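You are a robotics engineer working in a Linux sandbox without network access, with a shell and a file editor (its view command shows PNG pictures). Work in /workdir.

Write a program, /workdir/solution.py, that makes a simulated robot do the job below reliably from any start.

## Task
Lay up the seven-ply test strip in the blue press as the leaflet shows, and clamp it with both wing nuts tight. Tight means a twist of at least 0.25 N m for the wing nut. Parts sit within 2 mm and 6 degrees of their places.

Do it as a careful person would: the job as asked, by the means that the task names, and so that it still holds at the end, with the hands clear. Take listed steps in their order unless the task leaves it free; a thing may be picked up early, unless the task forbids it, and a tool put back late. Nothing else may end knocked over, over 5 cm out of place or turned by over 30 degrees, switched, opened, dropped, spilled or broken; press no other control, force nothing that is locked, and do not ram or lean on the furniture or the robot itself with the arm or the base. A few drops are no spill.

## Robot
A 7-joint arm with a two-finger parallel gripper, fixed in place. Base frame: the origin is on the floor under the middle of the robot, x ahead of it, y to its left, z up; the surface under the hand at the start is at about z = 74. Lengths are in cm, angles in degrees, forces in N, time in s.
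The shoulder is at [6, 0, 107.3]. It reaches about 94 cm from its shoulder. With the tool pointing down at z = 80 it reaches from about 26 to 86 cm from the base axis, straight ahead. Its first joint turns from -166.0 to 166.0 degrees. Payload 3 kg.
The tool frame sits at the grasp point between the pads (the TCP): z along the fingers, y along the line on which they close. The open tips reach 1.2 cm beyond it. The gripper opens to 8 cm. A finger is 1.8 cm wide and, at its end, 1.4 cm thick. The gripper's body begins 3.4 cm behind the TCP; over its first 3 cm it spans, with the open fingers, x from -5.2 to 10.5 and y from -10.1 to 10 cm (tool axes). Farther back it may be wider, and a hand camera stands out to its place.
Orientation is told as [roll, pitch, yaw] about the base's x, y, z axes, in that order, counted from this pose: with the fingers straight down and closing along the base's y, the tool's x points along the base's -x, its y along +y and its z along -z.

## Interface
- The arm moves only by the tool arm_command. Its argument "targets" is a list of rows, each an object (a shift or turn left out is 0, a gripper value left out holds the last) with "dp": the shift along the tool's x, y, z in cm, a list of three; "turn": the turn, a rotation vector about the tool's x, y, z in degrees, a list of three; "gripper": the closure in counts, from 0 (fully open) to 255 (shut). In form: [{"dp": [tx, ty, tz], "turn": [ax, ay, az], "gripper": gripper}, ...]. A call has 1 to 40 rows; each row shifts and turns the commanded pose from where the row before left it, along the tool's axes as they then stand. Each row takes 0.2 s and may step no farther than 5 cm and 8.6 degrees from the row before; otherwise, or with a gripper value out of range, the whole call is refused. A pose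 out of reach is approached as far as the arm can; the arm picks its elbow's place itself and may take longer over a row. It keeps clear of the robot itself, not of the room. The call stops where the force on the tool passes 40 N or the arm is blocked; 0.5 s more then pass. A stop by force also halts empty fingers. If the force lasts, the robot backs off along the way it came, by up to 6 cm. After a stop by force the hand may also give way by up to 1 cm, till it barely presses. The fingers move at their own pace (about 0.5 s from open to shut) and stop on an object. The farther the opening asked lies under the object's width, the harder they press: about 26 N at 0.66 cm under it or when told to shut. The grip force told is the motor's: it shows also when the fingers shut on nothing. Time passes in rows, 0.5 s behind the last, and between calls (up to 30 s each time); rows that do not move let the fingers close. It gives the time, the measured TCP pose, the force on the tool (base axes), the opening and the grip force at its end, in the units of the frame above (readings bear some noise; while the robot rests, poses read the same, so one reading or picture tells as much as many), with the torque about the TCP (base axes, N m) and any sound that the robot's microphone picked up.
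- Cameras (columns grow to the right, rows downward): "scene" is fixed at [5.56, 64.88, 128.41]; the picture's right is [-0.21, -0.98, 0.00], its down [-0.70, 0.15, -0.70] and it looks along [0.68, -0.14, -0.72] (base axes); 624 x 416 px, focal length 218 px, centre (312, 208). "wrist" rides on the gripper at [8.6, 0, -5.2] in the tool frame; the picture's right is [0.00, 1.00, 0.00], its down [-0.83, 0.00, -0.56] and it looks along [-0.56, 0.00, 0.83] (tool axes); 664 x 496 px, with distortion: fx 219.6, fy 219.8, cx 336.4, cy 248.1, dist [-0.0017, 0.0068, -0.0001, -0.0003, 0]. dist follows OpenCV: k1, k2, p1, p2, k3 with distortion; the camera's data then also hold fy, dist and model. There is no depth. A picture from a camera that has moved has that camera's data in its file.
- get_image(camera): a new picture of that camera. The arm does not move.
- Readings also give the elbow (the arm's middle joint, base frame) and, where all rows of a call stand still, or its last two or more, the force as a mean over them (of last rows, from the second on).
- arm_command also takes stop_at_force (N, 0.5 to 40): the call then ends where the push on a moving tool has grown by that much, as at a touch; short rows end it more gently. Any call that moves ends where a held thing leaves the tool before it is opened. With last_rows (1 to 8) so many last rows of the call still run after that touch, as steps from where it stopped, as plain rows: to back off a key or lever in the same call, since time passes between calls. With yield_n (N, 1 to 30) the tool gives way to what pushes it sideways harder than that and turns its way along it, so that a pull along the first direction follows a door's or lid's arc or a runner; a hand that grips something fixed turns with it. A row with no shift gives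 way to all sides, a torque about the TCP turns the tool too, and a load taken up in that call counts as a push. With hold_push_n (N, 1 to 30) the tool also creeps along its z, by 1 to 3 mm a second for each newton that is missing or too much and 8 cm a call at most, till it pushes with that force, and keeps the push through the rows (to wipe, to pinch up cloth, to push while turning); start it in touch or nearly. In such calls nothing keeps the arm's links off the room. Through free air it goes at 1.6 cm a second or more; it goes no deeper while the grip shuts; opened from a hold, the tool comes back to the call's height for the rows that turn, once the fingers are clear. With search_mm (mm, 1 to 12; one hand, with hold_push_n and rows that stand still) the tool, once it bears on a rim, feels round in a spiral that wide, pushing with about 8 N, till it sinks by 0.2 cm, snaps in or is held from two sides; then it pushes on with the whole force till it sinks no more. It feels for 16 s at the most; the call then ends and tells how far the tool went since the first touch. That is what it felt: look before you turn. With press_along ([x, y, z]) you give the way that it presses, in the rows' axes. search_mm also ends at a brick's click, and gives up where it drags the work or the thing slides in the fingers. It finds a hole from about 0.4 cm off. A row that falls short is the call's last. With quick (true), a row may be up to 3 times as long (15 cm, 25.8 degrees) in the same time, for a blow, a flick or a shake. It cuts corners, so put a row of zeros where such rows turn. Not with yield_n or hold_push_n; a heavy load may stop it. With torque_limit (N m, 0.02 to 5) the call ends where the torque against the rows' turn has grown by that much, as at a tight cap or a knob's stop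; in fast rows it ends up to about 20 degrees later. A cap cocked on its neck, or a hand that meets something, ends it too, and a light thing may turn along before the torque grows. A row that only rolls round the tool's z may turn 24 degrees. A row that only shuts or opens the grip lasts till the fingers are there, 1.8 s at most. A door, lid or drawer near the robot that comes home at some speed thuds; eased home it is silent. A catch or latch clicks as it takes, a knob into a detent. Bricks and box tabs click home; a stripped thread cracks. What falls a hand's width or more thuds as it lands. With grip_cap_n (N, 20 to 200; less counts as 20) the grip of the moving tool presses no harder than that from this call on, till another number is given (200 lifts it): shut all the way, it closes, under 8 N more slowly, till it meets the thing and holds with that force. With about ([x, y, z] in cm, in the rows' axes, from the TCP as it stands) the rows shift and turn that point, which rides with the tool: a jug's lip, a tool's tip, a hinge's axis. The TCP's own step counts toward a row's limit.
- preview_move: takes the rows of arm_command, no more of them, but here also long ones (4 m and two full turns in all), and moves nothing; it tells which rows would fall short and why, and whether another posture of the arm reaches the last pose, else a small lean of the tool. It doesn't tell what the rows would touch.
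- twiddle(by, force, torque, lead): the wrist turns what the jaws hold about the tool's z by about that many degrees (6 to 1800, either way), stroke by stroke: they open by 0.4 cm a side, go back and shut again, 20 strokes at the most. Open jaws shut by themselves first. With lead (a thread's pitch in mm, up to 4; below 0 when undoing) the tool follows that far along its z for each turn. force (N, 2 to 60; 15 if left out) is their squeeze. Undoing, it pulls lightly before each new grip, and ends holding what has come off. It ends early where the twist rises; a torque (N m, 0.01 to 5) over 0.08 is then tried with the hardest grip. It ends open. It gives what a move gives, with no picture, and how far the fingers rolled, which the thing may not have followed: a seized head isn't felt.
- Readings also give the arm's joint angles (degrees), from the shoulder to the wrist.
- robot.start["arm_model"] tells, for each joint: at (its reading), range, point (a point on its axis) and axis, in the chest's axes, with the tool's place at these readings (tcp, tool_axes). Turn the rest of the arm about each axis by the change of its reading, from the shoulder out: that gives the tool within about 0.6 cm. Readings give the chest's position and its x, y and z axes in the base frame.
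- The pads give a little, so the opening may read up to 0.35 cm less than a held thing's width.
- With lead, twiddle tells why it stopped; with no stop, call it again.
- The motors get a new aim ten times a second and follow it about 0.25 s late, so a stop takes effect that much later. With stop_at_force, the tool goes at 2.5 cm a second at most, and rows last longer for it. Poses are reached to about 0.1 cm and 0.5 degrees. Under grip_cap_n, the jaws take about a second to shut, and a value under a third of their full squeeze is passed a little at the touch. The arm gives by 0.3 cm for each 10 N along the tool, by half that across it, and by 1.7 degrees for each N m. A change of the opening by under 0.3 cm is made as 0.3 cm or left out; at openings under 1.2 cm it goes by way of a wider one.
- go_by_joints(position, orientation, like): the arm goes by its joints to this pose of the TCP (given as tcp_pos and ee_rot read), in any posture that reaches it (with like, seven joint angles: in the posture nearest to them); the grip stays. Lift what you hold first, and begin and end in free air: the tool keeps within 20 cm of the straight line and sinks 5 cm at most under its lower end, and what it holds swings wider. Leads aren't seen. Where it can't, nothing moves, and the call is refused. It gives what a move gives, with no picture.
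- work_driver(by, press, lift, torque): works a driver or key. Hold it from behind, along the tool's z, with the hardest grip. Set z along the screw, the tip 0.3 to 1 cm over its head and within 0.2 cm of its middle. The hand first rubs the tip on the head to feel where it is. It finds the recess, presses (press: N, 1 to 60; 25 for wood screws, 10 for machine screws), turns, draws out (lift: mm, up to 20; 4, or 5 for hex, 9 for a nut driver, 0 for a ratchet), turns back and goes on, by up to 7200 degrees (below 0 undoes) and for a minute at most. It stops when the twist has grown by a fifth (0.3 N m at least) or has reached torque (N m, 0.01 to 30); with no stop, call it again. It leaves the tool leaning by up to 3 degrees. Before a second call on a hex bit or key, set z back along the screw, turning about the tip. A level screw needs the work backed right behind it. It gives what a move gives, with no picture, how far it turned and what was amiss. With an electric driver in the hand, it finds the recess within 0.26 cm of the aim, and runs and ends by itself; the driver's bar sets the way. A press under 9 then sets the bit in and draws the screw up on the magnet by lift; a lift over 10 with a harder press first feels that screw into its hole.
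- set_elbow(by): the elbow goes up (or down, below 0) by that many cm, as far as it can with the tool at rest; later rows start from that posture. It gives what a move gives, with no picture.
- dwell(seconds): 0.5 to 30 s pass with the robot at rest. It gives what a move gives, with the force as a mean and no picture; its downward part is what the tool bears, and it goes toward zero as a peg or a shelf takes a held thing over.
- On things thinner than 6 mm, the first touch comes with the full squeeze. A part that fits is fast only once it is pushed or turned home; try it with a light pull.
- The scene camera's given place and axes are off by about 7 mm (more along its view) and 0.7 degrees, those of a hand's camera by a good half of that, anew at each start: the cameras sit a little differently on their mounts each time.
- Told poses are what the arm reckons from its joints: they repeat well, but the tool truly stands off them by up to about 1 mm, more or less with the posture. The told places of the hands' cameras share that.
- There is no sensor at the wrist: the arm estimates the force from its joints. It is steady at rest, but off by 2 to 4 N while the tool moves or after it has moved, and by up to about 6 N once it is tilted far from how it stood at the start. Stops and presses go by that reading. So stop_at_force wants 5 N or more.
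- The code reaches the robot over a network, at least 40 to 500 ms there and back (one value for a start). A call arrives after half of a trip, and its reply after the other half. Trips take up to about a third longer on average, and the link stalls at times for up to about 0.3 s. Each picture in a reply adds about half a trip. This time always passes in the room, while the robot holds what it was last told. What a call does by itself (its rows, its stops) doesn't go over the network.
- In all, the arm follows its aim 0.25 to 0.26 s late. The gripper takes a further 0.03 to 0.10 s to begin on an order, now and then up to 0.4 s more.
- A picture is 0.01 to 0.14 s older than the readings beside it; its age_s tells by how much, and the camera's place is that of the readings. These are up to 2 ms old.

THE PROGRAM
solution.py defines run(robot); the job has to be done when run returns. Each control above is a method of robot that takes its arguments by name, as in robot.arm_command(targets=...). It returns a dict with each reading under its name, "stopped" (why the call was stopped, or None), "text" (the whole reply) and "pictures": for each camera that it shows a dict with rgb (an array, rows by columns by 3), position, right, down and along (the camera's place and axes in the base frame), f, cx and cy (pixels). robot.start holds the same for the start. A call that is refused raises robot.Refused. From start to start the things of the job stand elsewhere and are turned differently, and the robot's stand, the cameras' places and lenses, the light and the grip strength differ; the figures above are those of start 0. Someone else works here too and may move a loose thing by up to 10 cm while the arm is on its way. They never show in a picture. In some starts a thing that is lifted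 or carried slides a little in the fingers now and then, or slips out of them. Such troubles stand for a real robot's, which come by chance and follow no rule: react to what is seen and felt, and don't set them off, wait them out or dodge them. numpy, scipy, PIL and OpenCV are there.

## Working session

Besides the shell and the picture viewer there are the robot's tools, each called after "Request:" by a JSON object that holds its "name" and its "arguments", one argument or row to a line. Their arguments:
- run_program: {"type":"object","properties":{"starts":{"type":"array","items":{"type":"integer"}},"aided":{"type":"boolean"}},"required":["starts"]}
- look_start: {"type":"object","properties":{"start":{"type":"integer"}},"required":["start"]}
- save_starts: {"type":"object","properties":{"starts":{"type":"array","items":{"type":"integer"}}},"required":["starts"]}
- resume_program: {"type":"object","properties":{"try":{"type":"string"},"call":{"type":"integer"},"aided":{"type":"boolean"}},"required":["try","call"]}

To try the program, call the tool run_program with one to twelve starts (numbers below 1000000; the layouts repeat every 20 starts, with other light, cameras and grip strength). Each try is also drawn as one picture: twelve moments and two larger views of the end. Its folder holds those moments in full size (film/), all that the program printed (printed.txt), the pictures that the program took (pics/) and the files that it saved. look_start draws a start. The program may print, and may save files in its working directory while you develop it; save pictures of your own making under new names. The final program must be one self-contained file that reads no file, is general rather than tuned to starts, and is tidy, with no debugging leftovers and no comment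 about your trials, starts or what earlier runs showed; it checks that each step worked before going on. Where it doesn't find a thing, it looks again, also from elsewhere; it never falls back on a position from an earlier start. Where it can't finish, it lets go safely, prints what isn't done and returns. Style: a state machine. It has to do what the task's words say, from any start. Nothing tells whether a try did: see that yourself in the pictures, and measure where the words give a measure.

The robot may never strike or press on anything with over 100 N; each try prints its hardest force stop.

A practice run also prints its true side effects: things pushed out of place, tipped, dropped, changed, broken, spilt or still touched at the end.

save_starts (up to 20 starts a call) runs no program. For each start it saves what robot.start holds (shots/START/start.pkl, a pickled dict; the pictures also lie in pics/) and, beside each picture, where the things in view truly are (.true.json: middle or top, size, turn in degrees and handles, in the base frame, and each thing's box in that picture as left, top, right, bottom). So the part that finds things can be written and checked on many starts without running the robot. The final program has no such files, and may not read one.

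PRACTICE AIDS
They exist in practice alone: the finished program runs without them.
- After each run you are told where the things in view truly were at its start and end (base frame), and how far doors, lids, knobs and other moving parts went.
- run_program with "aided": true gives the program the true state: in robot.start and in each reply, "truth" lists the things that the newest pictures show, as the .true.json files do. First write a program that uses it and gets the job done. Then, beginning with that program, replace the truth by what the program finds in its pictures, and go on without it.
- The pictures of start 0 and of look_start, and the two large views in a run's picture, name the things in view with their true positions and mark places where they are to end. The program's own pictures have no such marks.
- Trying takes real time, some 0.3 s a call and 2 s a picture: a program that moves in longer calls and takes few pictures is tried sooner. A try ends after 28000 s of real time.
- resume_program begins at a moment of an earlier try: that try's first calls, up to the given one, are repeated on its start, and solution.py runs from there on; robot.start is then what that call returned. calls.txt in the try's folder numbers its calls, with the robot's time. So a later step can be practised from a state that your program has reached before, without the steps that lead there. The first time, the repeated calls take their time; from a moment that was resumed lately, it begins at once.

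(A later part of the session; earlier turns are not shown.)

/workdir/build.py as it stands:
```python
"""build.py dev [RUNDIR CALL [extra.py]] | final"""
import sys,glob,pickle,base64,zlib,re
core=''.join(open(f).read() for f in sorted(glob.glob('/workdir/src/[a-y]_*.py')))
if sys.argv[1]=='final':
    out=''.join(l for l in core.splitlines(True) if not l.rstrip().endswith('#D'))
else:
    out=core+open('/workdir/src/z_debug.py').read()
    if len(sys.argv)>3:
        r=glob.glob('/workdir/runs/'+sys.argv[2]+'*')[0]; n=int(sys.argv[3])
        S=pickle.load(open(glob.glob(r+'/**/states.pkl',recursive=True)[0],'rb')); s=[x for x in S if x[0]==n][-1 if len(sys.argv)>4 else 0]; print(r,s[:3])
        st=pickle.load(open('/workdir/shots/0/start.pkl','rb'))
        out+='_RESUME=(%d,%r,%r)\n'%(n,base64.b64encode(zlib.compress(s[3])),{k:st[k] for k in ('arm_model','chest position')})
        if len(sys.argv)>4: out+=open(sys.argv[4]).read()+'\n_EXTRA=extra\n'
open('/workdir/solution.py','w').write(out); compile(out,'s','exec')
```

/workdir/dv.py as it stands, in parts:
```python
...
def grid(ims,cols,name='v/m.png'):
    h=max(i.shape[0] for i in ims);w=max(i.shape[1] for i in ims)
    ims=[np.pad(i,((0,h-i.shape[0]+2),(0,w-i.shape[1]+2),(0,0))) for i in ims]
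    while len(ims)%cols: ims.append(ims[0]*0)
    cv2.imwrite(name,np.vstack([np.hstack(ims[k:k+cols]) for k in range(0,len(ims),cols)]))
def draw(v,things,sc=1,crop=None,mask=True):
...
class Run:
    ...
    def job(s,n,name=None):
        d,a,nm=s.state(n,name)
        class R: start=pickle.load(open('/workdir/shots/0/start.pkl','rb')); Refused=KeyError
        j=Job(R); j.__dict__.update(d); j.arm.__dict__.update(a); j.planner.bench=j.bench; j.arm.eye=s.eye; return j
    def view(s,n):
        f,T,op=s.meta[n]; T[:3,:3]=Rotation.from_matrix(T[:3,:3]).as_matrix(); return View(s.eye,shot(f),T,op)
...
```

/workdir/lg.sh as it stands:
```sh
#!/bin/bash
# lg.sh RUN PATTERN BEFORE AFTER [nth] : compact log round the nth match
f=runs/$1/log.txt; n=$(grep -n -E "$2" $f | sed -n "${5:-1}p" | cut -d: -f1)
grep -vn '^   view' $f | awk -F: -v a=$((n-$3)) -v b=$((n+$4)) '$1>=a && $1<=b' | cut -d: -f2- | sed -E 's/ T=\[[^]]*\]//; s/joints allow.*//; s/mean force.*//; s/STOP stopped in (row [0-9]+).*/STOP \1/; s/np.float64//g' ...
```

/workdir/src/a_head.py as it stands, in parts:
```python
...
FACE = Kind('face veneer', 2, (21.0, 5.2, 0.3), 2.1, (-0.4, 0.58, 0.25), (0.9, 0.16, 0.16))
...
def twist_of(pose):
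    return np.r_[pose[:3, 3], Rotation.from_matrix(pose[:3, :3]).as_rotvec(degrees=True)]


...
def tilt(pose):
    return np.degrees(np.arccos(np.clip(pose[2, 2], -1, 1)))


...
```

Request:
{"name": "run_program", "arguments": {
  "starts": [442,443,444,445,446,447,448,449,450,451]
}}

```text
start 442: the program ran to its end; ended at 1864 s after 779 calls; force stops 0; side effects: none; picture: runs/061_start442/film.png
truly, at the start (base frame, cm): face veneer middle [66.1, 3.9, 75.9], turned -49.0 degrees; crossband middle [9.0, 53.5, 76.0], turned -48.0 degrees; crossband middle [15.4, 47.0, 76.0], turned -45.0 degrees; crossband middle [21.9, 40.4, 76.0], turned -46.0 degrees; core veneer middle [72.1, 9.5, 75.9], turned -47.0 degrees; crossband middle [14.9, 59.3, 76.0], turned -43.0 degrees; crossband middle [21.3, 52.8, 76.0], turned -45.0 degrees; crossband middle [27.8, 46.3, 76.0], turned -45.0 degrees; core veneer middle [84.3, 20.4, 75.9], turned -48.0 degrees; crossband middle [20.7, 65.2, 76.0], turned -48.0 degrees; crossband middle [27.2, 58.7, 76.0], turned -47.0 degrees; crossband middle [33.7, 52.1, 76.0], turned -44.0 degrees; face veneer middle [78.0, 15.1, 75.9], turned -48.0 degrees; pressure plate middle [37.8, 25.7, 74.5], turned -48.0 degrees; clamp beam middle [47.1, 28.0, 75.5], turned -39.0 degrees; thick washer middle [22.5, 76.0, 75.8], turned -46.0 degrees
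truly, at the end (base frame, cm): face veneer middle [52.7, 37.1, 75.9], turned -45.0 degrees; crossband middle [47.7, 42.1, 76.9], turned -45.0 degrees; core veneer middle [52.6, 37.1, 76.6], turned -45.0 degrees; crossband middle [52.6, 37.2, 76.9], turned -45.0 degrees; core veneer middle [52.8, 37.1, 77.2], turned -45.0 degrees; crossband middle [52.6, 37.2, 77.6], turned -45.0 degrees; crossband middle [47.7, 42.1, 77.6], turned 135.0 degrees; face veneer middle [52.7, 37.1, 77.9], turned -45.0 degrees; pressure plate middle [52.8, 37.1, 78.5], turned -45.0 degrees; clamp beam middle [52.8, 37.1, 80.5], turned -45.0 degrees; thick washer middle [42.9, 46.9, 82.2], turned -64.0 degrees; wing nut middle [62.4, 27.4, 83.7], turned 124.0 degrees; wing nut middle [42.9, 46.9, 83.7], turned -47.0 degrees; wide stick board middle [21.3, 52.8, 74.9], turned -45.0 degrees; nut board middle [29.4, 68.7, 74.8], turned -46.0 degrees; leaflet middle [77.1, 55.1, 87.3], turned -42.0 degrees
Done: the strip is clamped, with twists of 0.59 and 0.91 N m.

start 443: the program ran to its end; ended at 1784 s after 766 calls; force stops 0; side effects: none; picture: runs/061_start443/film.png
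truly, at the start (base frame, cm): face veneer middle [42.3, -40.4, 75.9], turned -86.0 degrees; crossband middle [37.4, 39.7, 76.0], turned -90.0 degrees; crossband middle [37.7, 30.6, 76.0], turned -88.0 degrees; crossband middle [38.1, 21.4, 76.0], turned -89.0 degrees; core veneer middle [50.4, -39.5, 75.9], turned -84.0 degrees; crossband middle [45.7, 40.0, 76.0], turned -86.0 degrees; crossband middle [46.0, 30.9, 76.0], turned -87.0 degrees; crossband middle [46.4, 21.7, 76.0], turned -88.0 degrees; core veneer middle [66.8, -38.1, 75.9], turned -85.0 degrees; crossband middle [54.0, 40.3, 76.0], turned -90.0 degrees; crossband middle [54.3, 31.1, 76.0], turned -89.0 degrees; crossband middle [54.6, 22.0, 76.0], turned -86.0 degrees; face veneer middle [58.6, -38.6, 75.9], turned -85.0 degrees; pressure plate middle [41.3, 1.5, 74.5], turned -90.0 degrees; clamp beam middle [49.2, -2.4, 75.5], turned -89.0 degrees; thick washer middle [77.3, 39.3, 75.8], turned -84.0 degrees
truly, at the end (base frame, cm): crossband middle [58.5, -5.9, 76.3], turned -90.0 degrees; crossband middle [58.6, 1.1, 76.3], turned -90.0 degrees; face veneer middle [58.5, -6.0, 77.9], turned -90.0 degrees; pressure plate middle [58.5, -6.0, 78.5], turned -90.0 degrees; clamp beam middle [58.5, -6.1, 80.5], turned -90.0 degrees; thick washer middle [58.5, 7.8, 82.3], turned -115.0 degrees; wing nut middle [58.5, 7.8, 83.7], turned -11.0 degrees; wing nut middle [58.5, -19.8, 83.7], turned -24.0 degrees; wide stick board middle [46.0, 30.9, 74.9], turned -88.0 degrees; leaflet middle [85.9, -7.5, 87.3], turned -79.0 degrees; nut board middle [78.3, 29.3, 74.8], turned -84.0 degrees
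Setback: the move was stopped: stopped in row 6: the held thing left the tool; the commanded pose is now the measured one.
Done: the strip is clamped, with twists of 0.71 and 0.70 N m.

start 444: the program ran to its end; ended at 1697 s after 813 calls; force stops 0; side effects: none; picture: runs/061_start444/film.png
truly, at the start (base frame, cm): face veneer middle [66.5, 7.9, 75.9], turned -62.0 degrees; crossband middle [11.0, 62.1, 76.0], turned -51.0 degrees; crossband middle [17.1, 55.2, 76.0], turned -49.0 degrees; crossband middle [23.2, 48.3, 76.0], turned -50.0 degrees; core veneer middle [73.6, 12.0, 75.9], turned -60.0 degrees; crossband middle [17.3, 67.6, 76.0], turned -46.0 degrees; crossband middle [23.4, 60.7, 76.0], turned -48.0 degrees; crossband middle [29.4, 53.7, 76.0], turned -49.0 degrees; core veneer middle [88.0, 19.9, 75.9], turned -61.0 degrees; crossband middle [23.5, 73.0, 76.0], turned -51.0 degrees; crossband middle [29.6, 66.1, 76.0], turned -50.0 degrees; crossband middle [35.7, 59.2, 76.0], turned -47.0 degrees; face veneer middle [80.7, 16.2, 75.9], turned -61.0 degrees; pressure plate middle [36.4, 33.4, 74.5], turned -41.0 degrees; clamp beam middle [49.1, 33.1, 75.5], turned -51.0 degrees; thick washer middle [29.9, 82.2, 75.8], turned -40.0 degrees
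truly, at the end (base frame, cm): pressure plate middle [56.2, 40.7, 78.5], turned -45.0 degrees; clamp beam middle [56.2, 40.7, 80.5], turned -45.0 degrees; thick washer middle [46.5, 50.4, 82.2], turned -54.0 degrees; wing nut middle [46.5, 50.4, 83.7], turned 3.0 degrees; wing nut middle [66.0, 30.9, 83.7], turned 71.0 degrees; wide stick board middle [23.4, 60.7, 74.9], turned -49.0 degrees; nut board middle [37.6, 75.7, 74.8], turned -40.0 degrees; leaflet middle [77.4, 62.0, 87.3], turned -46.0 degrees
Setback: the wing nut is not where it was.
Done: the strip is clamped, with twists of 0.55 and 0.65 N m.

start 445: the program ran to its end; ended at 1644 s after 698 calls; force stops 0; side effects: none; picture: runs/061_start445/film.png
truly, at the start (base frame, cm): face veneer middle [41.6, -32.9, 75.9], turned -74.0 degrees; crossband middle [33.8, 57.6, 76.0], turned -91.0 degrees; crossband middle [34.1, 48.4, 76.0], turned -89.0 degrees; crossband middle [34.3, 39.2, 76.0], turned -90.0 degrees; core veneer middle [49.4, -30.4, 75.9], turned -72.0 degrees; crossband middle [42.1, 57.8, 76.0], turned -86.0 degrees; crossband middle [42.4, 48.6, 76.0], turned -88.0 degrees; crossband middle [42.6, 39.4, 76.0], turned -88.0 degrees; core veneer middle [65.1, -25.7, 75.9], turned -73.0 degrees; crossband middle [50.4, 58.0, 76.0], turned -91.0 degrees; crossband middle [50.7, 48.8, 76.0], turned -90.0 degrees; crossband middle [50.9, 39.6, 76.0], turned -87.0 degrees; face veneer middle [57.2, -27.8, 75.9], turned -73.0 degrees; pressure plate middle [34.0, 3.0, 74.5], turned -98.0 degrees; clamp beam middle [43.3, 8.5, 75.5], turned -88.0 degrees; thick washer middle [62.4, 58.7, 75.8], turned -93.0 degrees
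truly, at the end (base frame, cm): face veneer middle [53.5, 8.9, 75.9], turned -90.0 degrees; core veneer middle [53.5, 9.0, 76.6], turned -90.0 degrees; core veneer middle [53.5, 8.9, 77.2], turned -90.0 degrees; face veneer middle [53.5, 9.1, 77.9], turned -90.0 degrees; pressure plate middle [53.5, 9.0, 78.5], turned -90.0 degrees; clamp beam middle [53.5, 9.0, 80.5], turned -90.0 degrees; thick washer middle [53.5, 22.9, 82.2], turned -120.0 degrees; wing nut middle [53.5, 22.8, 83.7], turned 101.0 degrees; wing nut middle [53.5, -4.8, 83.7], turned 104.0 degrees; leaflet middle [83.7, 9.9, 87.3], turned -99.0 degrees; nut board middle [61.9, 48.8, 74.8], turned -93.0 degrees; wide stick board middle [42.4, 48.6, 74.9], turned -88.0 degrees
Done: the strip is clamped, with twists of 0.83 and 0.60 N m.

start 446: the program ran to its end; ended at 1575 s after 746 calls; force stops 0; side effects: none; picture: runs/061_start446/film.png
truly, at the start (base frame, cm): face veneer middle [58.2, 3.5, 75.9], turned -71.0 degrees; crossband middle [-1.4, 59.3, 76.0], turned -52.0 degrees; crossband middle [4.7, 52.4, 76.0], turned -49.0 degrees; crossband middle [10.7, 45.4, 76.0], turned -50.0 degrees; core veneer middle [65.9, 6.4, 75.9], turned -69.0 degrees; crossband middle [4.9, 64.7, 76.0], turned -47.0 degrees; crossband middle [10.9, 57.8, 76.0], turned -49.0 degrees; crossband middle [17.0, 50.8, 76.0], turned -49.0 degrees; core veneer middle [81.3, 12.0, 75.9], turned -70.0 degrees; crossband middle [11.2, 70.2, 76.0], turned -52.0 degrees; crossband middle [17.2, 63.2, 76.0], turned -51.0 degrees; crossband middle [23.2, 56.3, 76.0], turned -47.0 degrees; face veneer middle [73.5, 9.4, 75.9], turned -70.0 degrees; pressure plate middle [27.8, 27.4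, 74.5], turned -48.0 degrees; clamp beam middle [39.9, 27.4, 75.5], turned -40.0 degrees; thick washer middle [25.8, 74.9, 75.8], turned -48.0 degrees
truly, at the end (base frame, cm): face veneer middle [45.7, 37.1, 75.9], turned -45.0 degrees; crossband middle [45.6, 37.2, 76.3], turned -45.0 degrees; core veneer middle [45.6, 37.1, 76.6], turned -45.0 degrees; crossband middle [50.6, 32.1, 76.3], turned 135.0 degrees; core veneer middle [45.7, 37.1, 77.2], turned -45.0 degrees; crossband middle [50.6, 32.1, 77.5], turned 135.0 degrees; crossband middle [45.6, 37.2, 77.6], turned -45.0 degrees; crossband middle [50.7, 32.1, 76.9], turned 135.0 degrees; face veneer middle [45.7, 37.1, 77.9], turned -45.0 degrees; pressure plate middle [45.7, 37.1, 78.5], turned -45.0 degrees; clamp beam middle [45.7, 37.1, 80.5], turned -45.0 degrees; thick washer middle [55.4, 27.3, 82.2], turned -92.0 degrees; thick washer middle [35.9, 46.9, 82.3], turned -63.0 degrees; wing nut middle [55.4, 27.4, 83.7], turned 62.0 degrees; wing nut middle [35.9, 46.9, 83.8], turned 90.0 degrees; long stick board middle [69.7, 7.8, 74.9], turned -70.0 degrees
Setback: the clamp beam is not where it was.
Done: the strip is clamped, with twists of 0.56 and 0.73 N m.

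start 447: the program ran to its end; ended at 1435 s after 707 calls; force stops 0; side effects: none; picture: runs/061_start447/film.png
truly, at the start (base frame, cm): face veneer middle [66.7, 2.0, 75.9], turned -38.0 degrees; crossband middle [2.1, 56.8, 76.0], turned -52.0 degrees; crossband middle [8.0, 49.7, 76.0], turned -50.0 degrees; crossband middle [14.0, 42.7, 76.0], turned -51.0 degrees; core veneer middle [71.6, 8.6, 75.9], turned -37.0 degrees; crossband middle [8.4, 62.1, 76.0], turned -47.0 degrees; crossband middle [14.3, 55.1, 76.0], turned -49.0 degrees; crossband middle [20.3, 48.1, 76.0], turned -50.0 degrees; core veneer middle [81.6, 21.6, 75.9], turned -38.0 degrees; crossband middle [14.7, 67.5, 76.0], turned -52.0 degrees; crossband middle [20.7, 60.5, 76.0], turned -51.0 degrees; crossband middle [26.6, 53.5, 76.0], turned -48.0 degrees; face veneer middle [76.4, 15.2, 75.9], turned -38.0 degrees; pressure plate middle [36.4, 18.2, 74.5], turned -42.0 degrees; clamp beam middle [35.8, 31.7, 75.5], turned -46.0 degrees; thick washer middle [19.0, 80.3, 75.8], turned -52.0 degrees
truly, at the end (base frame, cm): face veneer middle [45.7, 37.2, 75.9], turned -45.0 degrees; crossband middle [45.6, 37.2, 76.3], turned -45.0 degrees; crossband middle [40.6, 42.2, 76.3], turned -45.0 degrees; core veneer middle [45.7, 37.1, 76.6], turned -45.0 degrees; crossband middle [45.5, 37.2, 76.9], turned -45.0 degrees; core veneer middle [45.6, 37.1, 77.2], turned -45.0 degrees; crossband middle [45.6, 37.2, 77.6], turned -45.0 degrees; face veneer middle [45.7, 37.1, 77.9], turned -45.0 degrees; pressure plate middle [45.7, 37.1, 78.5], turned -45.0 degrees; clamp beam middle [45.7, 37.1, 80.5], turned -45.0 degrees; thick washer middle [35.8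, 46.9, 82.2], turned -66.0 degrees; wing nut middle [35.9, 46.9, 83.7], turned 51.0 degrees; wide stick board middle [14.3, 55.1, 74.9], turned -50.0 degrees; leaflet middle [65.3, 59.1, 87.3], turned -29.0 degrees; nut board middle [25.2, 72.4, 74.8], turned -52.0 degrees
Done: the strip is clamped, with twists of 0.71 and 0.67 N m.

start 448: the program ran to its end; ended at 1551 s after 750 calls; force stops 0; side effects: none; picture: runs/061_start448/film.png
truly, at the start (base frame, cm): face veneer middle [48.3, 11.8, 75.9], turned -57.0 degrees; crossband middle [-4.2, 60.2, 76.0], turned -45.0 degrees; crossband middle [2.6, 54.0, 76.0], turned -43.0 degrees; crossband middle [9.4, 47.7, 76.0], turned -44.0 degrees; core veneer middle [55.0, 16.5, 75.9], turned -55.0 degrees; crossband middle [1.4, 66.3, 76.0], turned -40.0 degrees; crossband middle [8.2, 60.1, 76.0], turned -42.0 degrees; crossband middle [15.0, 53.9, 76.0], turned -42.0 degrees; core veneer middle [68.7, 25.5, 75.9], turned -56.0 degrees; crossband middle [7.0, 72.4, 76.0], turned -45.0 degrees; crossband middle [13.8, 66.2, 76.0], turned -44.0 degrees; crossband middle [20.6, 60.0, 76.0], turned -41.0 degrees; face veneer middle [61.7, 21.2, 75.9], turned -56.0 degrees; pressure plate middle [25.4, 31.2, 74.5], turned 139.0 degrees; clamp beam middle [30.2, 36.4, 75.5], turned -44.0 degrees; thick washer middle [13.6, 79.5, 75.8], turned -46.0 degrees
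truly, at the end (base frame, cm): face veneer middle [38.6, 44.2, 75.9], turned -45.0 degrees; crossband middle [33.6, 49.2, 76.9], turned -45.0 degrees; crossband middle [38.5, 44.3, 76.3], turned -45.0 degrees; crossband middle [33.5, 49.2, 76.3], turned -45.0 degrees; core veneer middle [38.6, 44.2, 76.6], turned -45.0 degrees; crossband middle [33.6, 49.2, 77.6], turned -45.0 degrees; crossband middle [38.5, 44.3, 76.9], turned -45.0 degrees; core veneer middle [38.6, 44.2, 77.2], turned -45.0 degrees; crossband middle [38.5, 44.3, 77.6], turned -45.0 degrees; face veneer middle [38.6, 44.2, 77.9], turned -45.0 degrees; pressure plate middle [38.6, 44.2, 78.5], turned 135.0 degrees; clamp beam middle [38.6, 44.2, 80.5], turned -45.0 degrees; thick washer middle [28.8, 54.0, 82.3], turned -61.0 degrees; wing nut middle [48.3, 34.4, 83.7], turned 66.0 degrees; wing nut middle [28.8, 53.9, 83.7], turned -32.0 degrees; nut board middle [20.5, 72.3, 74.8], turned -46.0 degrees
Setback: the move was stopped: stopped in row 6: the held thing left the tool; the commanded pose is now the measured one.
Done: the strip is clamped, with twists of 0.72 and 0.63 N m.

start 449: the program ran to its end; ended at 1826 s after 892 calls; force stops 0; side effects: none; picture: runs/061_start449/film.png
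truly, at the start (base frame, cm): face veneer middle [66.6, 7.5, 75.9], turned -52.0 degrees; crossband middle [1.7, 54.7, 76.0], turned -43.0 degrees; crossband middle [8.7, 48.7, 76.0], turned -41.0 degrees; crossband middle [15.7, 42.8, 76.0], turned -42.0 degrees; core veneer middle [72.9, 12.7, 75.9], turned -50.0 degrees; crossband middle [7.1, 61.0, 76.0], turned -38.0 degrees; crossband middle [14.1, 55.0, 76.0], turned -40.0 degrees; crossband middle [21.1, 49.1, 76.0], turned -40.0 degrees; core veneer middle [85.7, 23.0, 75.9], turned -51.0 degrees; crossband middle [12.4, 67.3, 76.0], turned -43.0 degrees; crossband middle [19.4, 61.4, 76.0], turned -42.0 degrees; crossband middle [26.4, 55.4, 76.0], turned -39.0 degrees; face veneer middle [79.2, 18.0, 75.9], turned -51.0 degrees; pressure plate middle [57.6, 39.9, 74.5], turned -51.0 degrees; clamp beam middle [34.1, 27.3, 75.5], turned -58.0 degrees; thick washer middle [16.7, 76.0, 75.8], turned -44.0 degrees
truly, at the end (base frame, cm): face veneer middle [45.7, 37.1, 75.9], turned -45.0 degrees; crossband middle [40.6, 42.2, 76.9], turned -45.0 degrees; crossband middle [45.6, 37.2, 76.3], turned -45.0 degrees; crossband middle [40.6, 42.2, 76.3], turned -45.0 degrees; core veneer middle [45.6, 37.2, 76.6], turned -45.0 degrees; crossband middle [40.6, 42.2, 77.6], turned -45.0 degrees; crossband middle [45.6, 37.2, 76.9], turned -45.0 degrees; crossband middle [50.6, 32.1, 76.3], turned 135.0 degrees; core veneer middle [45.6, 37.1, 77.2], turned -45.0 degrees; crossband middle [50.7, 32.1, 77.5], turned 135.0 degrees; crossband middle [45.6, 37.2, 77.6], turned -45.0 degrees; crossband middle [50.6, 32.1, 76.9], turned 135.0 degrees; face veneer middle [45.6, 37.1, 77.9], turned -45.0 degrees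; pressure plate middle [45.6, 37.2, 78.5], turned -45.0 degrees; clamp beam middle [45.6, 37.1, 80.5], turned -45.0 degrees; thick washer middle [36.0, 46.9, 82.3], turned -59.0 degrees
Setback: the move was stopped: stopped in row 5: the held thing left the tool; the commanded pose is now the measured one.
Setback: the wing nut is not where it was.
Done: the strip is clamped, with twists of 0.59 and 0.56 N m.

start 450: the program ran to its end; ended at 1620 s after 778 calls; force stops 0; side effects: none; picture: runs/061_start450/film.png
truly, at the start (base frame, cm): face veneer middle [54.7, 11.0, 75.9], turned -57.0 degrees; crossband middle [-1.5, 64.4, 76.0], turned -41.0 degrees; crossband middle [5.7, 58.6, 76.0], turned -39.0 degrees; crossband middle [12.9, 52.8, 76.0], turned -40.0 degrees; core veneer middle [61.5, 15.6, 75.9], turned -56.0 degrees; crossband middle [3.7, 70.8, 76.0], turned -36.0 degrees; crossband middle [10.9, 65.1, 76.0], turned -38.0 degrees; crossband middle [18.1, 59.3, 76.0], turned -39.0 degrees; core veneer middle [75.3, 24.6, 75.9], turned -57.0 degrees; crossband middle [8.9, 77.3, 76.0], turned -41.0 degrees; crossband middle [16.1, 71.5, 76.0], turned -40.0 degrees; crossband middle [23.3, 65.8, 76.0], turned -37.0 degrees; face veneer middle [68.3, 20.3, 75.9], turned -57.0 degrees; pressure plate middle [30.5, 34.6, 74.5], turned -51.0 degrees; clamp beam middle [38.0, 37.8, 75.5], turned -45.0 degrees; thick washer middle [17.9, 83.1, 75.8], turned -47.0 degrees
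truly, at the end (base frame, cm): face veneer middle [45.6, 44.3, 75.9], turned -45.0 degrees; crossband middle [40.6, 49.2, 76.9], turned -45.0 degrees; crossband middle [45.6, 44.3, 76.3], turned -45.0 degrees; crossband middle [40.6, 49.2, 76.3], turned -45.0 degrees; core veneer middle [45.6, 44.2, 76.6], turned -45.0 degrees; crossband middle [40.6, 49.2, 77.6], turned -45.0 degrees; crossband middle [45.6, 44.3, 76.9], turned -45.0 degrees; crossband middle [50.6, 39.2, 76.3], turned 135.0 degrees; core veneer middle [45.6, 44.2, 77.2], turned -45.0 degrees; crossband middle [50.6, 39.2, 77.5], turned 135.0 degrees; crossband middle [45.6, 44.3, 77.6], turned -45.0 degrees; crossband middle [50.7, 39.2, 76.9], turned 135.0 degrees; face veneer middle [45.7, 44.2, 77.9], turned -45.0 degrees; pressure plate middle [45.6, 44.2, 78.5], turned -45.0 degrees; clamp beam middle [45.6, 44.2, 80.5], turned -45.0 degrees; thick washer middle [35.8, 53.9, 82.3], turned -69.0 degrees
Setback: the move was stopped: the held thing left the tool; the commanded pose is now the measured one.
Done: the strip is clamped, with twists of 0.67 and 0.59 N m.

start 451: the program ran to its end; ended at 1498 s after 762 calls; force stops 0; side effects: none; picture: runs/061_start451/film.png
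truly, at the start (base frame, cm): face veneer middle [58.5, -1.0, 75.9], turned -46.0 degrees; crossband middle [1.8, 54.3, 76.0], turned -49.0 degrees; crossband middle [8.1, 47.6, 76.0], turned -47.0 degrees; crossband middle [14.4, 40.9, 76.0], turned -48.0 degrees; core veneer middle [64.2, 4.8, 75.9], turned -44.0 degrees; crossband middle [7.9, 60.0, 76.0], turned -45.0 degrees; crossband middle [14.2, 53.3, 76.0], turned -46.0 degrees; crossband middle [20.4, 46.5, 76.0], turned -47.0 degrees; core veneer middle [75.9, 16.4, 75.9], turned -45.0 degrees; crossband middle [14.0, 65.7, 76.0], turned -49.0 degrees; crossband middle [20.2, 58.9, 76.0], turned -49.0 degrees; crossband middle [26.5, 52.2, 76.0], turned -45.0 degrees; face veneer middle [69.9, 10.8, 75.9], turned -45.0 degrees; pressure plate middle [40.2, 16.2, 74.5], turned -52.0 degrees; clamp beam middle [38.2, 29.2, 75.5], turned -46.0 degrees; thick washer middle [15.2, 77.3, 75.8], turned -37.0 degrees
truly, at the end (base frame, cm): face veneer middle [45.6, 37.1, 77.9], turned -45.0 degrees; pressure plate middle [45.7, 37.1, 78.5], turned -45.0 degrees; clamp beam middle [45.6, 37.1, 80.5], turned -45.0 degrees; thick washer middle [55.4, 27.3, 82.2], turned -71.0 degrees; thick washer middle [35.9, 46.8, 82.2], turned -52.0 degrees; wing nut middle [35.9, 46.9, 84.6], turned 75.0 degrees; wing nut middle [26.8, 65.9, 75.8], turned -13.0 degrees; nut board middle [23.2, 71.3, 74.8], turned -37.0 degrees; wide stick board middle [14.2, 53.3, 74.9], turned -47.0 degrees; taped trimmings bundle middle [43.9, 94.7, 75.6], turned -45.0 degrees
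Setback: the move was stopped: stopped in row 6: the held thing left the tool; the commanded pose is now the measured one.
Setback: no wing nut can be taken.
Setback: no wing nut can be taken.
Setback: no wing nut can be taken.
Setback: no wing nut can be taken.
Setback: no wing nut can be taken.
Setback: no wing nut can be taken.
Setback: no wing nut can be taken.
Setback: no wing nut can be taken.
Setback: no wing nut can be taken.
Setback: no wing nut can be taken.
Setback: no wing nut can be taken.
Setback: no wing nut can be taken.
Setback: no wing nut can be taken.
Setback: no wing nut can be taken.
Setback: no wing nut can be taken.
Not done: wing nut 2, tightening the nuts.
```

View /workdir/runs/061_start451/film.png

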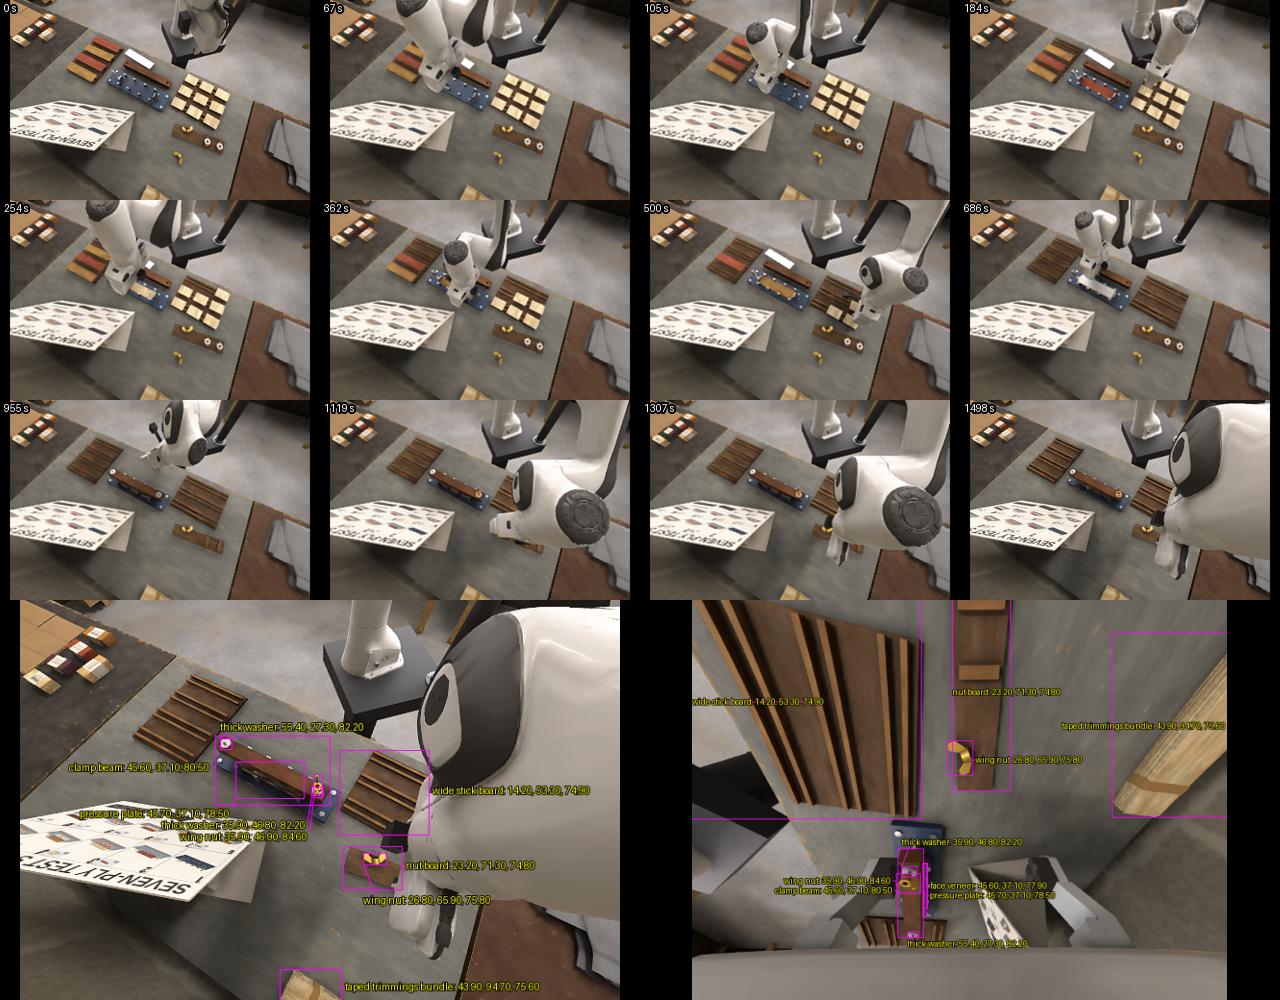

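```bash
cd /workdir && ls runs/061_start451 runs/061_start451/pics | head -20; ls runs/061_start451/pics | wc -l; sed -n '380,500p' runs/061_start451/calls.txt | cut -c1-150 | awk '{printf "%s | ", $0} NR%4==0{print ""}' | cut -c1-330 | head -40
```

```text
runs/061_start451:
calls.txt
film
film.png
pics
printed.txt
solution.py

runs/061_start451/pics:
000_scene.json
000_scene.png
000_wrist.json
000_wrist.png
003_wrist.json
003_wrist.png
006_wrist.json
006_wrist.png
008_wrist.json
008_wrist.png
010_wrist.json
368
380 690.3 s go_by_joints | 381 690.5 s get_image | 382 691.6 s arm_command | 383 692.6 s arm_command | 
384 693.6 s arm_command | 385 694.6 s arm_command | 386 695.6 s arm_command | 387 696.7 s arm_command | 
388 699.7 s arm_command | 389 700.5 s arm_command | 390 701.5 s arm_command | 391 702.9 s arm_command | 
392 703.0 s get_image | 393 710.5 s go_by_joints | 394 712.3 s arm_command | 395 712.4 s get_image | 
396 713.7 s arm_command | 397 713.8 s get_image | 398 716.5 s arm_command | 399 718.0 s arm_command | 
400 719.9 s arm_command | 401 722.6 s go_by_joints | 402 722.7 s get_image | 403 724.3 s arm_command | 
404 725.9 s arm_command | 405 726.7 s arm_command | 406 727.7 s arm_command | 407 729.0 s arm_command | 
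408 729.1 s get_image | 409 736.0 s go_by_joints | 410 737.0 s arm_command | 411 737.1 s get_image | 
412 738.5 s arm_command | 413 738.6 s get_image | 414 741.4 s arm_command | 415 742.4 s arm_command | 
416 744.2 s arm_command | 417 747.4 s go_by_joints | 418 748.9 s go_by_joints | 419 749.1 s get_image | 
420 750.0 s arm_command | 421 751.0 s arm_command | 422 752.0 s arm_command | 423 753.0 s arm_command | 
424 754.0 s arm_command | 425 755.1 s arm_command | 426 756.7 s arm_command | 427 757.5 s arm_command | 
428 758.4 s arm_command | 429 759.6 s arm_command | 430 759.7 s get_image | 431 760.8 s arm_command | 
432 763.1 s go_by_joints | 433 763.2 s get_image | 434 766.1 s go_by_joints | 435 766.2 s get_image | 
436 769.2 s go_by_joints | 437 769.3 s get_image | 438 774.0 s arm_command | 439 775.4 s go_by_joints | 
440 775.5 s get_image | 441 778.4 s go_by_joints | 442 778.5 s get_image | 443 781.5 s go_by_joints | 
444 781.6 s get_image | 445 800.8 s go_by_joints | 446 801.8 s arm_command | 447 801.9 s get_image | 
448 803.5 s arm_command | 449 803.6 s get_image | 450 806.5 s arm_command | 451 808.0 s arm_command | 
452 809.9 s arm_command | 453 810.1 s get_image | 454 816.8 s go_by_joints | 455 816.9 s get_image | 
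456 818.7 s arm_command | 457 821.6 s arm_command | 458 822.4 s arm_command | 459 824.2 s arm_command | 
460 825.2 s arm_command | 461 827.7 s go_by_joints | 462 827.9 s get_image | 463 830.8 s go_by_joints | 
464 830.9 s get_image | 465 833.8 s go_by_joints | 466 833.9 s get_image | 467 859.0 s go_by_joints | 
468 860.0 s arm_command | 469 860.1 s get_image | 470 861.6 s arm_command | 471 861.7 s get_image | 
472 864.5 s arm_command | 473 866.0 s arm_command | 474 867.9 s arm_command | 475 869.0 s dwell | 
476 870.2 s arm_command | 477 873.7 s go_by_joints | 478 873.8 s get_image | 479 876.7 s go_by_joints | 
480 876.8 s get_image | 481 879.6 s go_by_joints | 482 879.7 s get_image | 483 898.9 s arm_command | 
484 900.3 s go_by_joints | 485 900.4 s get_image | 486 903.3 s go_by_joints | 487 903.4 s get_image | 
488 906.3 s go_by_joints | 489 906.5 s get_image | 490 930.3 s go_by_joints | 491 931.3 s arm_command | 
492 931.4 s get_image | 493 932.9 s arm_command | 494 933.0 s get_image | 495 936.0 s arm_command | 
496 937.6 s arm_command | 497 939.4 s arm_command | 498 939.5 s get_image | 499 946.5 s go_by_joints | 
500 946.6 s get_image | 
```

```bash
cd /workdir && python build.py dev
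```

```text
(no output)
```

Request:
{"name": "run_program", "arguments": {
  "starts": [451]
}}

```text
start 451: the program ran to its end; ended at 820 s after 452 calls; force stops 0; side effects: none; picture: runs/062_start451/film.png
truly, at the start (base frame, cm): face veneer middle [58.5, -1.0, 75.9], turned -46.0 degrees; crossband middle [1.8, 54.3, 76.0], turned -49.0 degrees; crossband middle [8.1, 47.6, 76.0], turned -47.0 degrees; crossband middle [14.4, 40.9, 76.0], turned -48.0 degrees; core veneer middle [64.2, 4.8, 75.9], turned -44.0 degrees; crossband middle [7.9, 60.0, 76.0], turned -45.0 degrees; crossband middle [14.2, 53.3, 76.0], turned -46.0 degrees; crossband middle [20.4, 46.5, 76.0], turned -47.0 degrees; core veneer middle [75.9, 16.4, 75.9], turned -45.0 degrees; crossband middle [14.0, 65.7, 76.0], turned -49.0 degrees; crossband middle [20.2, 58.9, 76.0], turned -49.0 degrees; crossband middle [26.5, 52.2, 76.0], turned -45.0 degrees; face veneer middle [69.9, 10.8, 75.9], turned -45.0 degrees; pressure plate middle [40.2, 16.2, 74.5], turned -52.0 degrees; clamp beam middle [38.2, 29.2, 75.5], turned -46.0 degrees; thick washer middle [15.2, 77.3, 75.8], turned -37.0 degrees
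truly, at the end (base frame, cm): face veneer middle [59.7, 1.7, 75.6], turned -45.0 degrees; crossband middle [40.6, 42.1, 77.6], turned -45.0 degrees; crossband middle [50.6, 32.1, 77.6], turned 135.0 degrees; crossband middle [45.5, 37.2, 77.6], turned -45.0 degrees; pressure plate middle [40.2, 16.2, 74.5], turned -52.0 degrees; clamp beam middle [38.2, 29.2, 75.5], turned -46.0 degrees; thick washer middle [15.2, 77.3, 75.8], turned -37.0 degrees; thick washer middle [19.9, 73.8, 75.8], turned -37.0 degrees; wing nut middle [35.0, 76.3, 75.0], turned 105.0 degrees; wing nut middle [26.8, 65.9, 75.8], turned -13.0 degrees; long stick board middle [67.2, 7.7, 74.9], turned -45.0 degrees
Setback: the move was stopped: stopped in row 6: the held thing left the tool; the commanded pose is now the measured one.
Setback: no face veneer can be taken.
Setback: no face veneer can be taken.
Setback: no face veneer can be taken.
Setback: no face veneer can be taken.
Setback: no face veneer can be taken.
Setback: no face veneer can be taken.
Setback: no face veneer can be taken.
Setback: no face veneer can be taken.
Setback: no face veneer can be taken.
Setback: no face veneer can be taken.
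Setback: no face veneer can be taken.
Setback: no face veneer can be taken.
Setback: no face veneer can be taken.
Setback: no face veneer can be taken.
Setback: no face veneer can be taken.
Not done: face veneer of ply 7, pressure plate, clamp beam, washer 1, washer 2, wing nut 1, wing nut 2, tightening the nuts.
laid 12 t 820.4 ['the move was stopped: stopped in row 6: the held thing left ', 'no face veneer can be taken', 'no face veneer can be taken', 'no face veneer can be taken', 'no face veneer can be taken', 'no face veneer can be taken', 'no face veneer can be taken', 'no face veneer can be taken', 'no face veneer can be taken', 'no face veneer can be taken', 'no face veneer can be taken', 'no face veneer can be taken', 'no face veneer can be taken', 'no face veneer can be taken', 'no face veneer can be taken', 'no face veneer can be taken']
```

```bash
cd /workdir && W=165 ./lg.sh 062_start451 'TROUBLE' 12 60 | grep -v 'spot .* 0\.[0-5][0-9] \[' | head -80
```

```text
   #49 arm t=126 p=[57.5, 0.05, 87.59] r=[0.0, -0.1, -45.8] F=[0.2, -0.2, -0.4] w=6.58 g=0  
  locate [ 58.48  -0.91  76.08  -0.04   0.02 134.18] 1.0 [(15, 1.0), (40, 1.0), (15, 1.0), (40, 1.0), (0, 0)]
   #51 arm t=127 p=[57.53, 0.19, 79.94] r=[0.0, 0.0, -45.8] F=[-1.1, 0.4, 1.3] w=6.58 g=0  
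  locate [ 58.44  -0.94  76.05   0.12   0.88 134.26] 1.0 [(30, 1.0), (80, 1.0), (30, 1.0), (80, 1.0), (0, 0)]
== grasp [0 laid] after call 52 t=127 cpu=56
   #53 arm t=130 p=[57.38, 0.14, 76.37] r=[0.0, 0.0, -45.8] F=[0.6, -0.6, 1.2] w=6.58 g=0  
   #54 arm t=132 p=[57.38, 0.14, 76.37] r=[0.0, -0.1, -45.8] F=[0.5, -0.6, 1.3] w=5.08 g=27  
   #55 arm t=134 p=[57.4, 0.09, 87.61] r=[0.0, 0.0, -45.7] F=[-0.1, -1.0, 0.5] w=0.00 g=16 STOP row 6
  TROUBLE the move was stopped: stopped in row 6: the held thing left the tool; the commanded pose is now the measured one
== recover [0 laid] after call 55 t=134 cpu=56
   #56 dwe t=135 p=[57.4, 0.08, 87.6] r=[0.0, 0.0, -45.7] F=[-0.3, -1.0, 0.5] w=0.00 g=15  
== search [0 laid] after call 56 t=135 cpu=56
   #57 arm t=136 p=[57.4, 0.08, 87.6] r=[0.0, 0.0, -45.7] F=[-0.2, -1.0, 0.5] w=8.00 g=0  
   #58 go_ t=137 p=[57.35, 0.04, 92.04] r=[0.0, -0.1, -49.8] F=[-1.0, -0.3, -1.4] w=8.00 g=0  
   #60 go_ t=140 p=[57.38, 0.09, 92.01] r=[0.1, 0.1, 30.1] F=[-0.4, 0.5, -0.4] w=8.00 g=0  
   #62 go_ t=143 p=[57.36, 0.06, 91.98] r=[0.2, 0.1, 110.2] F=[-1.2, 1.0, 1.1] w=8.00 g=0  
  spot face veneer 0.92 1.00 [ 59.7    1.75  75.77   6.51  15.52 134.58]
  spot face veneer 0.85 0.98 [ 69.87  10.83  76.09  -0.49  -0.58 134.61]
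  spot face veneer 0.79 1.00 [ 59.7    1.75  75.77   6.51  15.52 134.58]
  spot face veneer 0.76 1.00 [ 59.7    1.75  75.78   6.52  15.52 134.58]
  spot face veneer 0.70 0.98 [ 69.87  10.83  76.09  -0.47  -0.6  134.62]
  spot face veneer 0.61 0.98 [ 69.86  10.82  76.09  -0.53  -0.78 134.63]
  spot face veneer 0.58 0.98 [ 69.87  10.83  76.09  -0.46  -0.56 134.62]
  spot face veneer 0.56 0.98 [ 69.87  10.83  76.09  -0.49  -0.62 134.62]
== choose [0 laid] after call 63 t=143 cpu=61
  grip face veneer inf None
  grip face veneer 0.14 (array([ 70.98,   9.75,  76.46,  -0.01,  -0.02, 134.62]), 6.6)
== approach [0 laid] after call 63 t=143 cpu=64
   #64 go_ t=152 p=[70.99, 9.79, 87.49] r=[0.0, 0.0, 134.6] F=[-0.9, -1.2, -0.6] w=8.00 g=0  
   #65 arm t=154 p=[70.99, 9.78, 87.53] r=[-0.1, 0.0, 134.6] F=[-0.8, -1.3, -1.0] w=6.60 g=0  
  locate [ 69.96  10.83  76.07  -0.21   0.07 134.76] 1.0 [(15, 1.0), (40, 1.0), (15, 1.0), (40, 1.0), (0, 0)]
   #67 arm t=155 p=[71.05, 9.76, 79.88] r=[-0.1, 0.0, 134.6] F=[-0.7, -0.2, 0.7] w=6.60 g=0  
  locate [ 69.94  10.81  76.06   0.48   1.18 134.75] 1.0 [(30, 1.0), (80, 1.0), (30, 1.0), (80, 1.0), (0, 0)]
== grasp [0 laid] after call 68 t=155 cpu=64
   #69 arm t=158 p=[70.97, 9.72, 76.38] r=[-0.1, 0.0, 134.6] F=[0.1, -0.3, 2.3] w=6.60 g=0  
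   #70 arm t=159 p=[70.97, 9.71, 76.38] r=[-0.1, 0.0, 134.6] F=[0.2, -0.3, 2.2] w=5.08 g=27  
   #71 arm t=161 p=[71.0, 9.73, 87.56] r=[0.0, 0.0, 134.5] F=[-0.7, -1.2, -0.4] w=5.08 g=27  
== carry [0 laid] after call 71 t=161 cpu=64
   #72 go_ t=163 p=[46.64, 36.04, 87.6] r=[-0.2, -0.2, 134.8] F=[-0.7, 0.4, 1.4] w=5.08 g=27  
  in hand [ 0.07 -0.06  0.    0.05 -0.1  -0.03] 0.98 [(0, 0), (21, 0.95), (15, 1.0), (21, 1.0), (0, 0)]
== lay [0 laid] after call 73 t=163 cpu=64
   #74 arm t=165 p=[46.68, 36.1, 80.66] r=[-0.3, -0.1, 134.8] F=[-1.0, -0.9, 1.9] w=5.08 g=27  
   #75 arm t=167 p=[46.66, 36.06, 77.16] r=[-0.2, -0.1, 134.8] F=[-1.9, 0.1, 1.9] w=5.08 g=27  
  let go [-0.06  0.01  1.03 -0.1  -0.2  -0.1 ]
== release [0 laid] after call 75 t=167 cpu=64
   #76 arm t=168 p=[46.66, 36.06, 77.16] r=[-0.2, -0.1, 134.8] F=[-1.9, 0.1, 2.0] w=6.20 g=0  
   #77 arm t=170 p=[46.57, 36.06, 87.57] r=[0.1, 0.1, 134.8] F=[0.7, -1.4, -1.4] w=6.20 g=0  
== inspect [0 laid] after call 77 t=170 cpu=64
   #78 go_ t=171 p=[45.69, 37.07, 87.58] r=[0.0, 0.1, 134.8] F=[0.1, -0.5, -1.3] w=6.20 g=0  
   #79 arm t=172 p=[45.6, 37.1, 87.58] r=[0.0, 0.1, 135.3] F=[0.0, -0.7, -0.2] w=0.00 g=19  
   #80 arm t=173 p=[45.63, 37.15, 82.1] r=[0.0, 0.1, 135.3] F=[-0.5, -0.1, 0.3] w=0.00 g=18  
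   #81 arm t=176 p=[45.61, 37.11, 78.03] r=[0.0, 0.2, 135.3] F=[0.0, 0.0, 1.4] w=0.00 g=19  
   #82 arm t=180 p=[45.61, 37.08, 77.34] r=[0.0, 0.1, 135.3] F=[-1.0, -0.2, 1.7] w=0.00 g=19 STOP row 18
  sound 0.03
   #83 arm t=182 p=[45.63, 37.09, 87.52] r=[0.0, 0.1, 135.3] F=[-0.5, -0.7, 0.4] w=0.00 g=19  
== tick_off [0 laid] after call 83 t=182 cpu=64
== choose [1 laid] after call 83 t=182 cpu=64
```

```bash
cd /workdir && grep -n -E 'grip face|== choose \[12|TROUBLE' runs/062_start451/log.txt | head -12 | cut -c1-150; python - <<'EOF'
from dv import *
R=Run('062_start451'); j=R.job(63,'choose')
p=[t for t in j.bench.waiting if t.kind is FACE and t.astray][0]
print(twist_of(p.pose),tilt(p.pose))
grid([draw(R.view(n),[p],1,None,False) for n in (59,61)],2)
EOF
```

```text
129:  grip face veneer 0.15 (array([ 57.51,   0.08,  76.34,  -0.03,  -0.05, -45.9 ]), 6.6)
144:  TROUBLE the move was stopped: stopped in row 6: the held thing left the tool; the commanded pose is now the measured one
167:  grip face veneer inf None
168:  grip face veneer 0.14 (array([ 70.98,   9.75,  76.46,  -0.01,  -0.02, 134.62]), 6.6)
667:== choose [12 laid] after call 338 t=599 cpu=75
668:  grip face veneer inf None
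669:  TROUBLE no face veneer can be taken
691:== choose [12 laid] after call 346 t=612 cpu=81
692:  grip face veneer inf None
693:  TROUBLE no face veneer can be taken
715:== choose [12 laid] after call 354 t=628 cpu=87
716:  grip face veneer inf None
[ 59.7    1.75  75.77   6.51  15.52 134.58] 13.196768329925293
```

View /workdir/v/m.png

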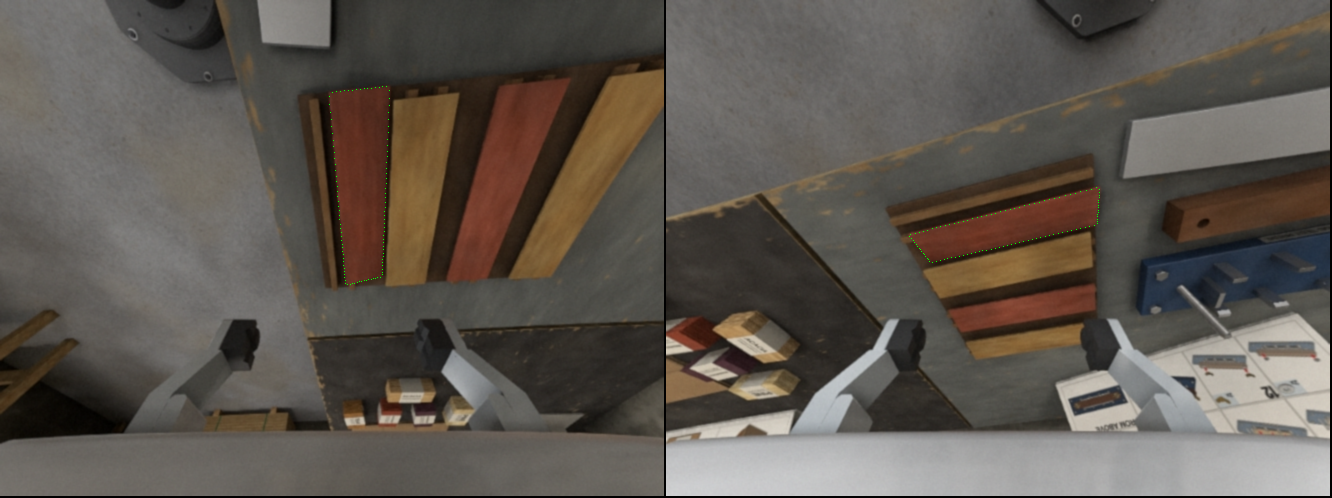

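```bash
cd /workdir && sed -n '500,600p' runs/061_start451/calls.txt | awk '{printf "%s:%s(%d) ", $1, substr($4,1,3), $2}'; echo; cat > n1.py <<'EOF'
from dv import *
R=Run('062_start451'); j=R.job(338,'choose'); b=j.bench
for t in b.waiting: print(t.kind.name,twist_of(t.pose),round(t.score,2))
EOF
python n1.py
```

```text
500:get(946) 501:arm(948) 502:arm(951) 503:arm(952) 504:arm(954) 505:arm(955) 506:go_(959) 507:get(959) 508:go_(962) 509:get(962) 510:go_(965) 511:get(965) 512:go_(970) 513:arm(971) 514:get(971) 515:arm(972) 516:get(973) 517:arm(976) 518:arm(977) 519:arm(979) 520:get(979) 521:go_(984) 522:get(984) 523:arm(985) 524:arm(986) 525:arm(987) 526:arm(988) 527:arm(989) 528:arm(990) 529:arm(992) 530:arm(1000) 531:arm(1003) 532:arm(1004) 533:arm(1005) 534:dwe(1008) 535:arm(1009) 536:go_(1010) 537:go_(1012) 538:go_(1013) 539:go_(1014) 540:get(1014) 541:go_(1017) 542:get(1017) 543:go_(1020) 544:get(1020) 545:arm(1039) 546:go_(1040) 547:get(1040) 548:go_(1043) 549:get(1043) 550:go_(1046) 551:get(1046) 552:dwe(1050) 553:arm(1051) 554:arm(1052) 555:go_(1054) 556:get(1054) 557:go_(1057) 558:get(1057) 559:go_(1060) 560:get(1060) 561:arm(1073) 562:go_(1075) 563:get(1075) 564:go_(1078) 565:get(1078) 566:go_(1081) 567:get(1081) 568:dwe(1085) 569:arm(1086) 570:arm(1087) 571:go_(1089) 572:get(1089) 573:go_(1092) 574:get(1092) 575:go_(1095) 576:get(1095) 577:arm(1115) 578:go_(1116) 579:get(1116) 580:go_(1119) 581:get(1119) 582:go_(1122) 583:get(1122) 584:dwe(1126) 585:arm(1127) 586:arm(1128) 587:go_(1129) 588:get(1129) 589:go_(1132) 590:get(1132) 591:go_(1135) 592:get(1135) 593:arm(1156) 594:go_(1157) 595:get(1157) 596:go_(1160) 597:get(1160) 598:go_(1163) 599:get(1163) 600:dwe(1169) 
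pressure plate [ 40.24  16.24  74.92   0.    -0.05 127.85] 1.0
washer [19.84 73.89 76.04  0.    0.    0.  ] 0.98
washer [15.23 77.28 76.12 -0.    0.    0.  ] 0.97
clamp beam [ 38.22  29.25  77.06   0.02  -0.05 134.14] 0.95
wing nut [34.   75.79 75.11 60.96 88.48 82.36] 0.87
wing nut [ 27.12  67.22  75.84  91.33  -9.34 -11.41] 0.84
nut board [ 23.17  70.64  75.51   0.03  -0.01 142.58] 0.64
face veneer [ 59.7    1.75  75.77   6.51  15.52 134.58] 1.0
```

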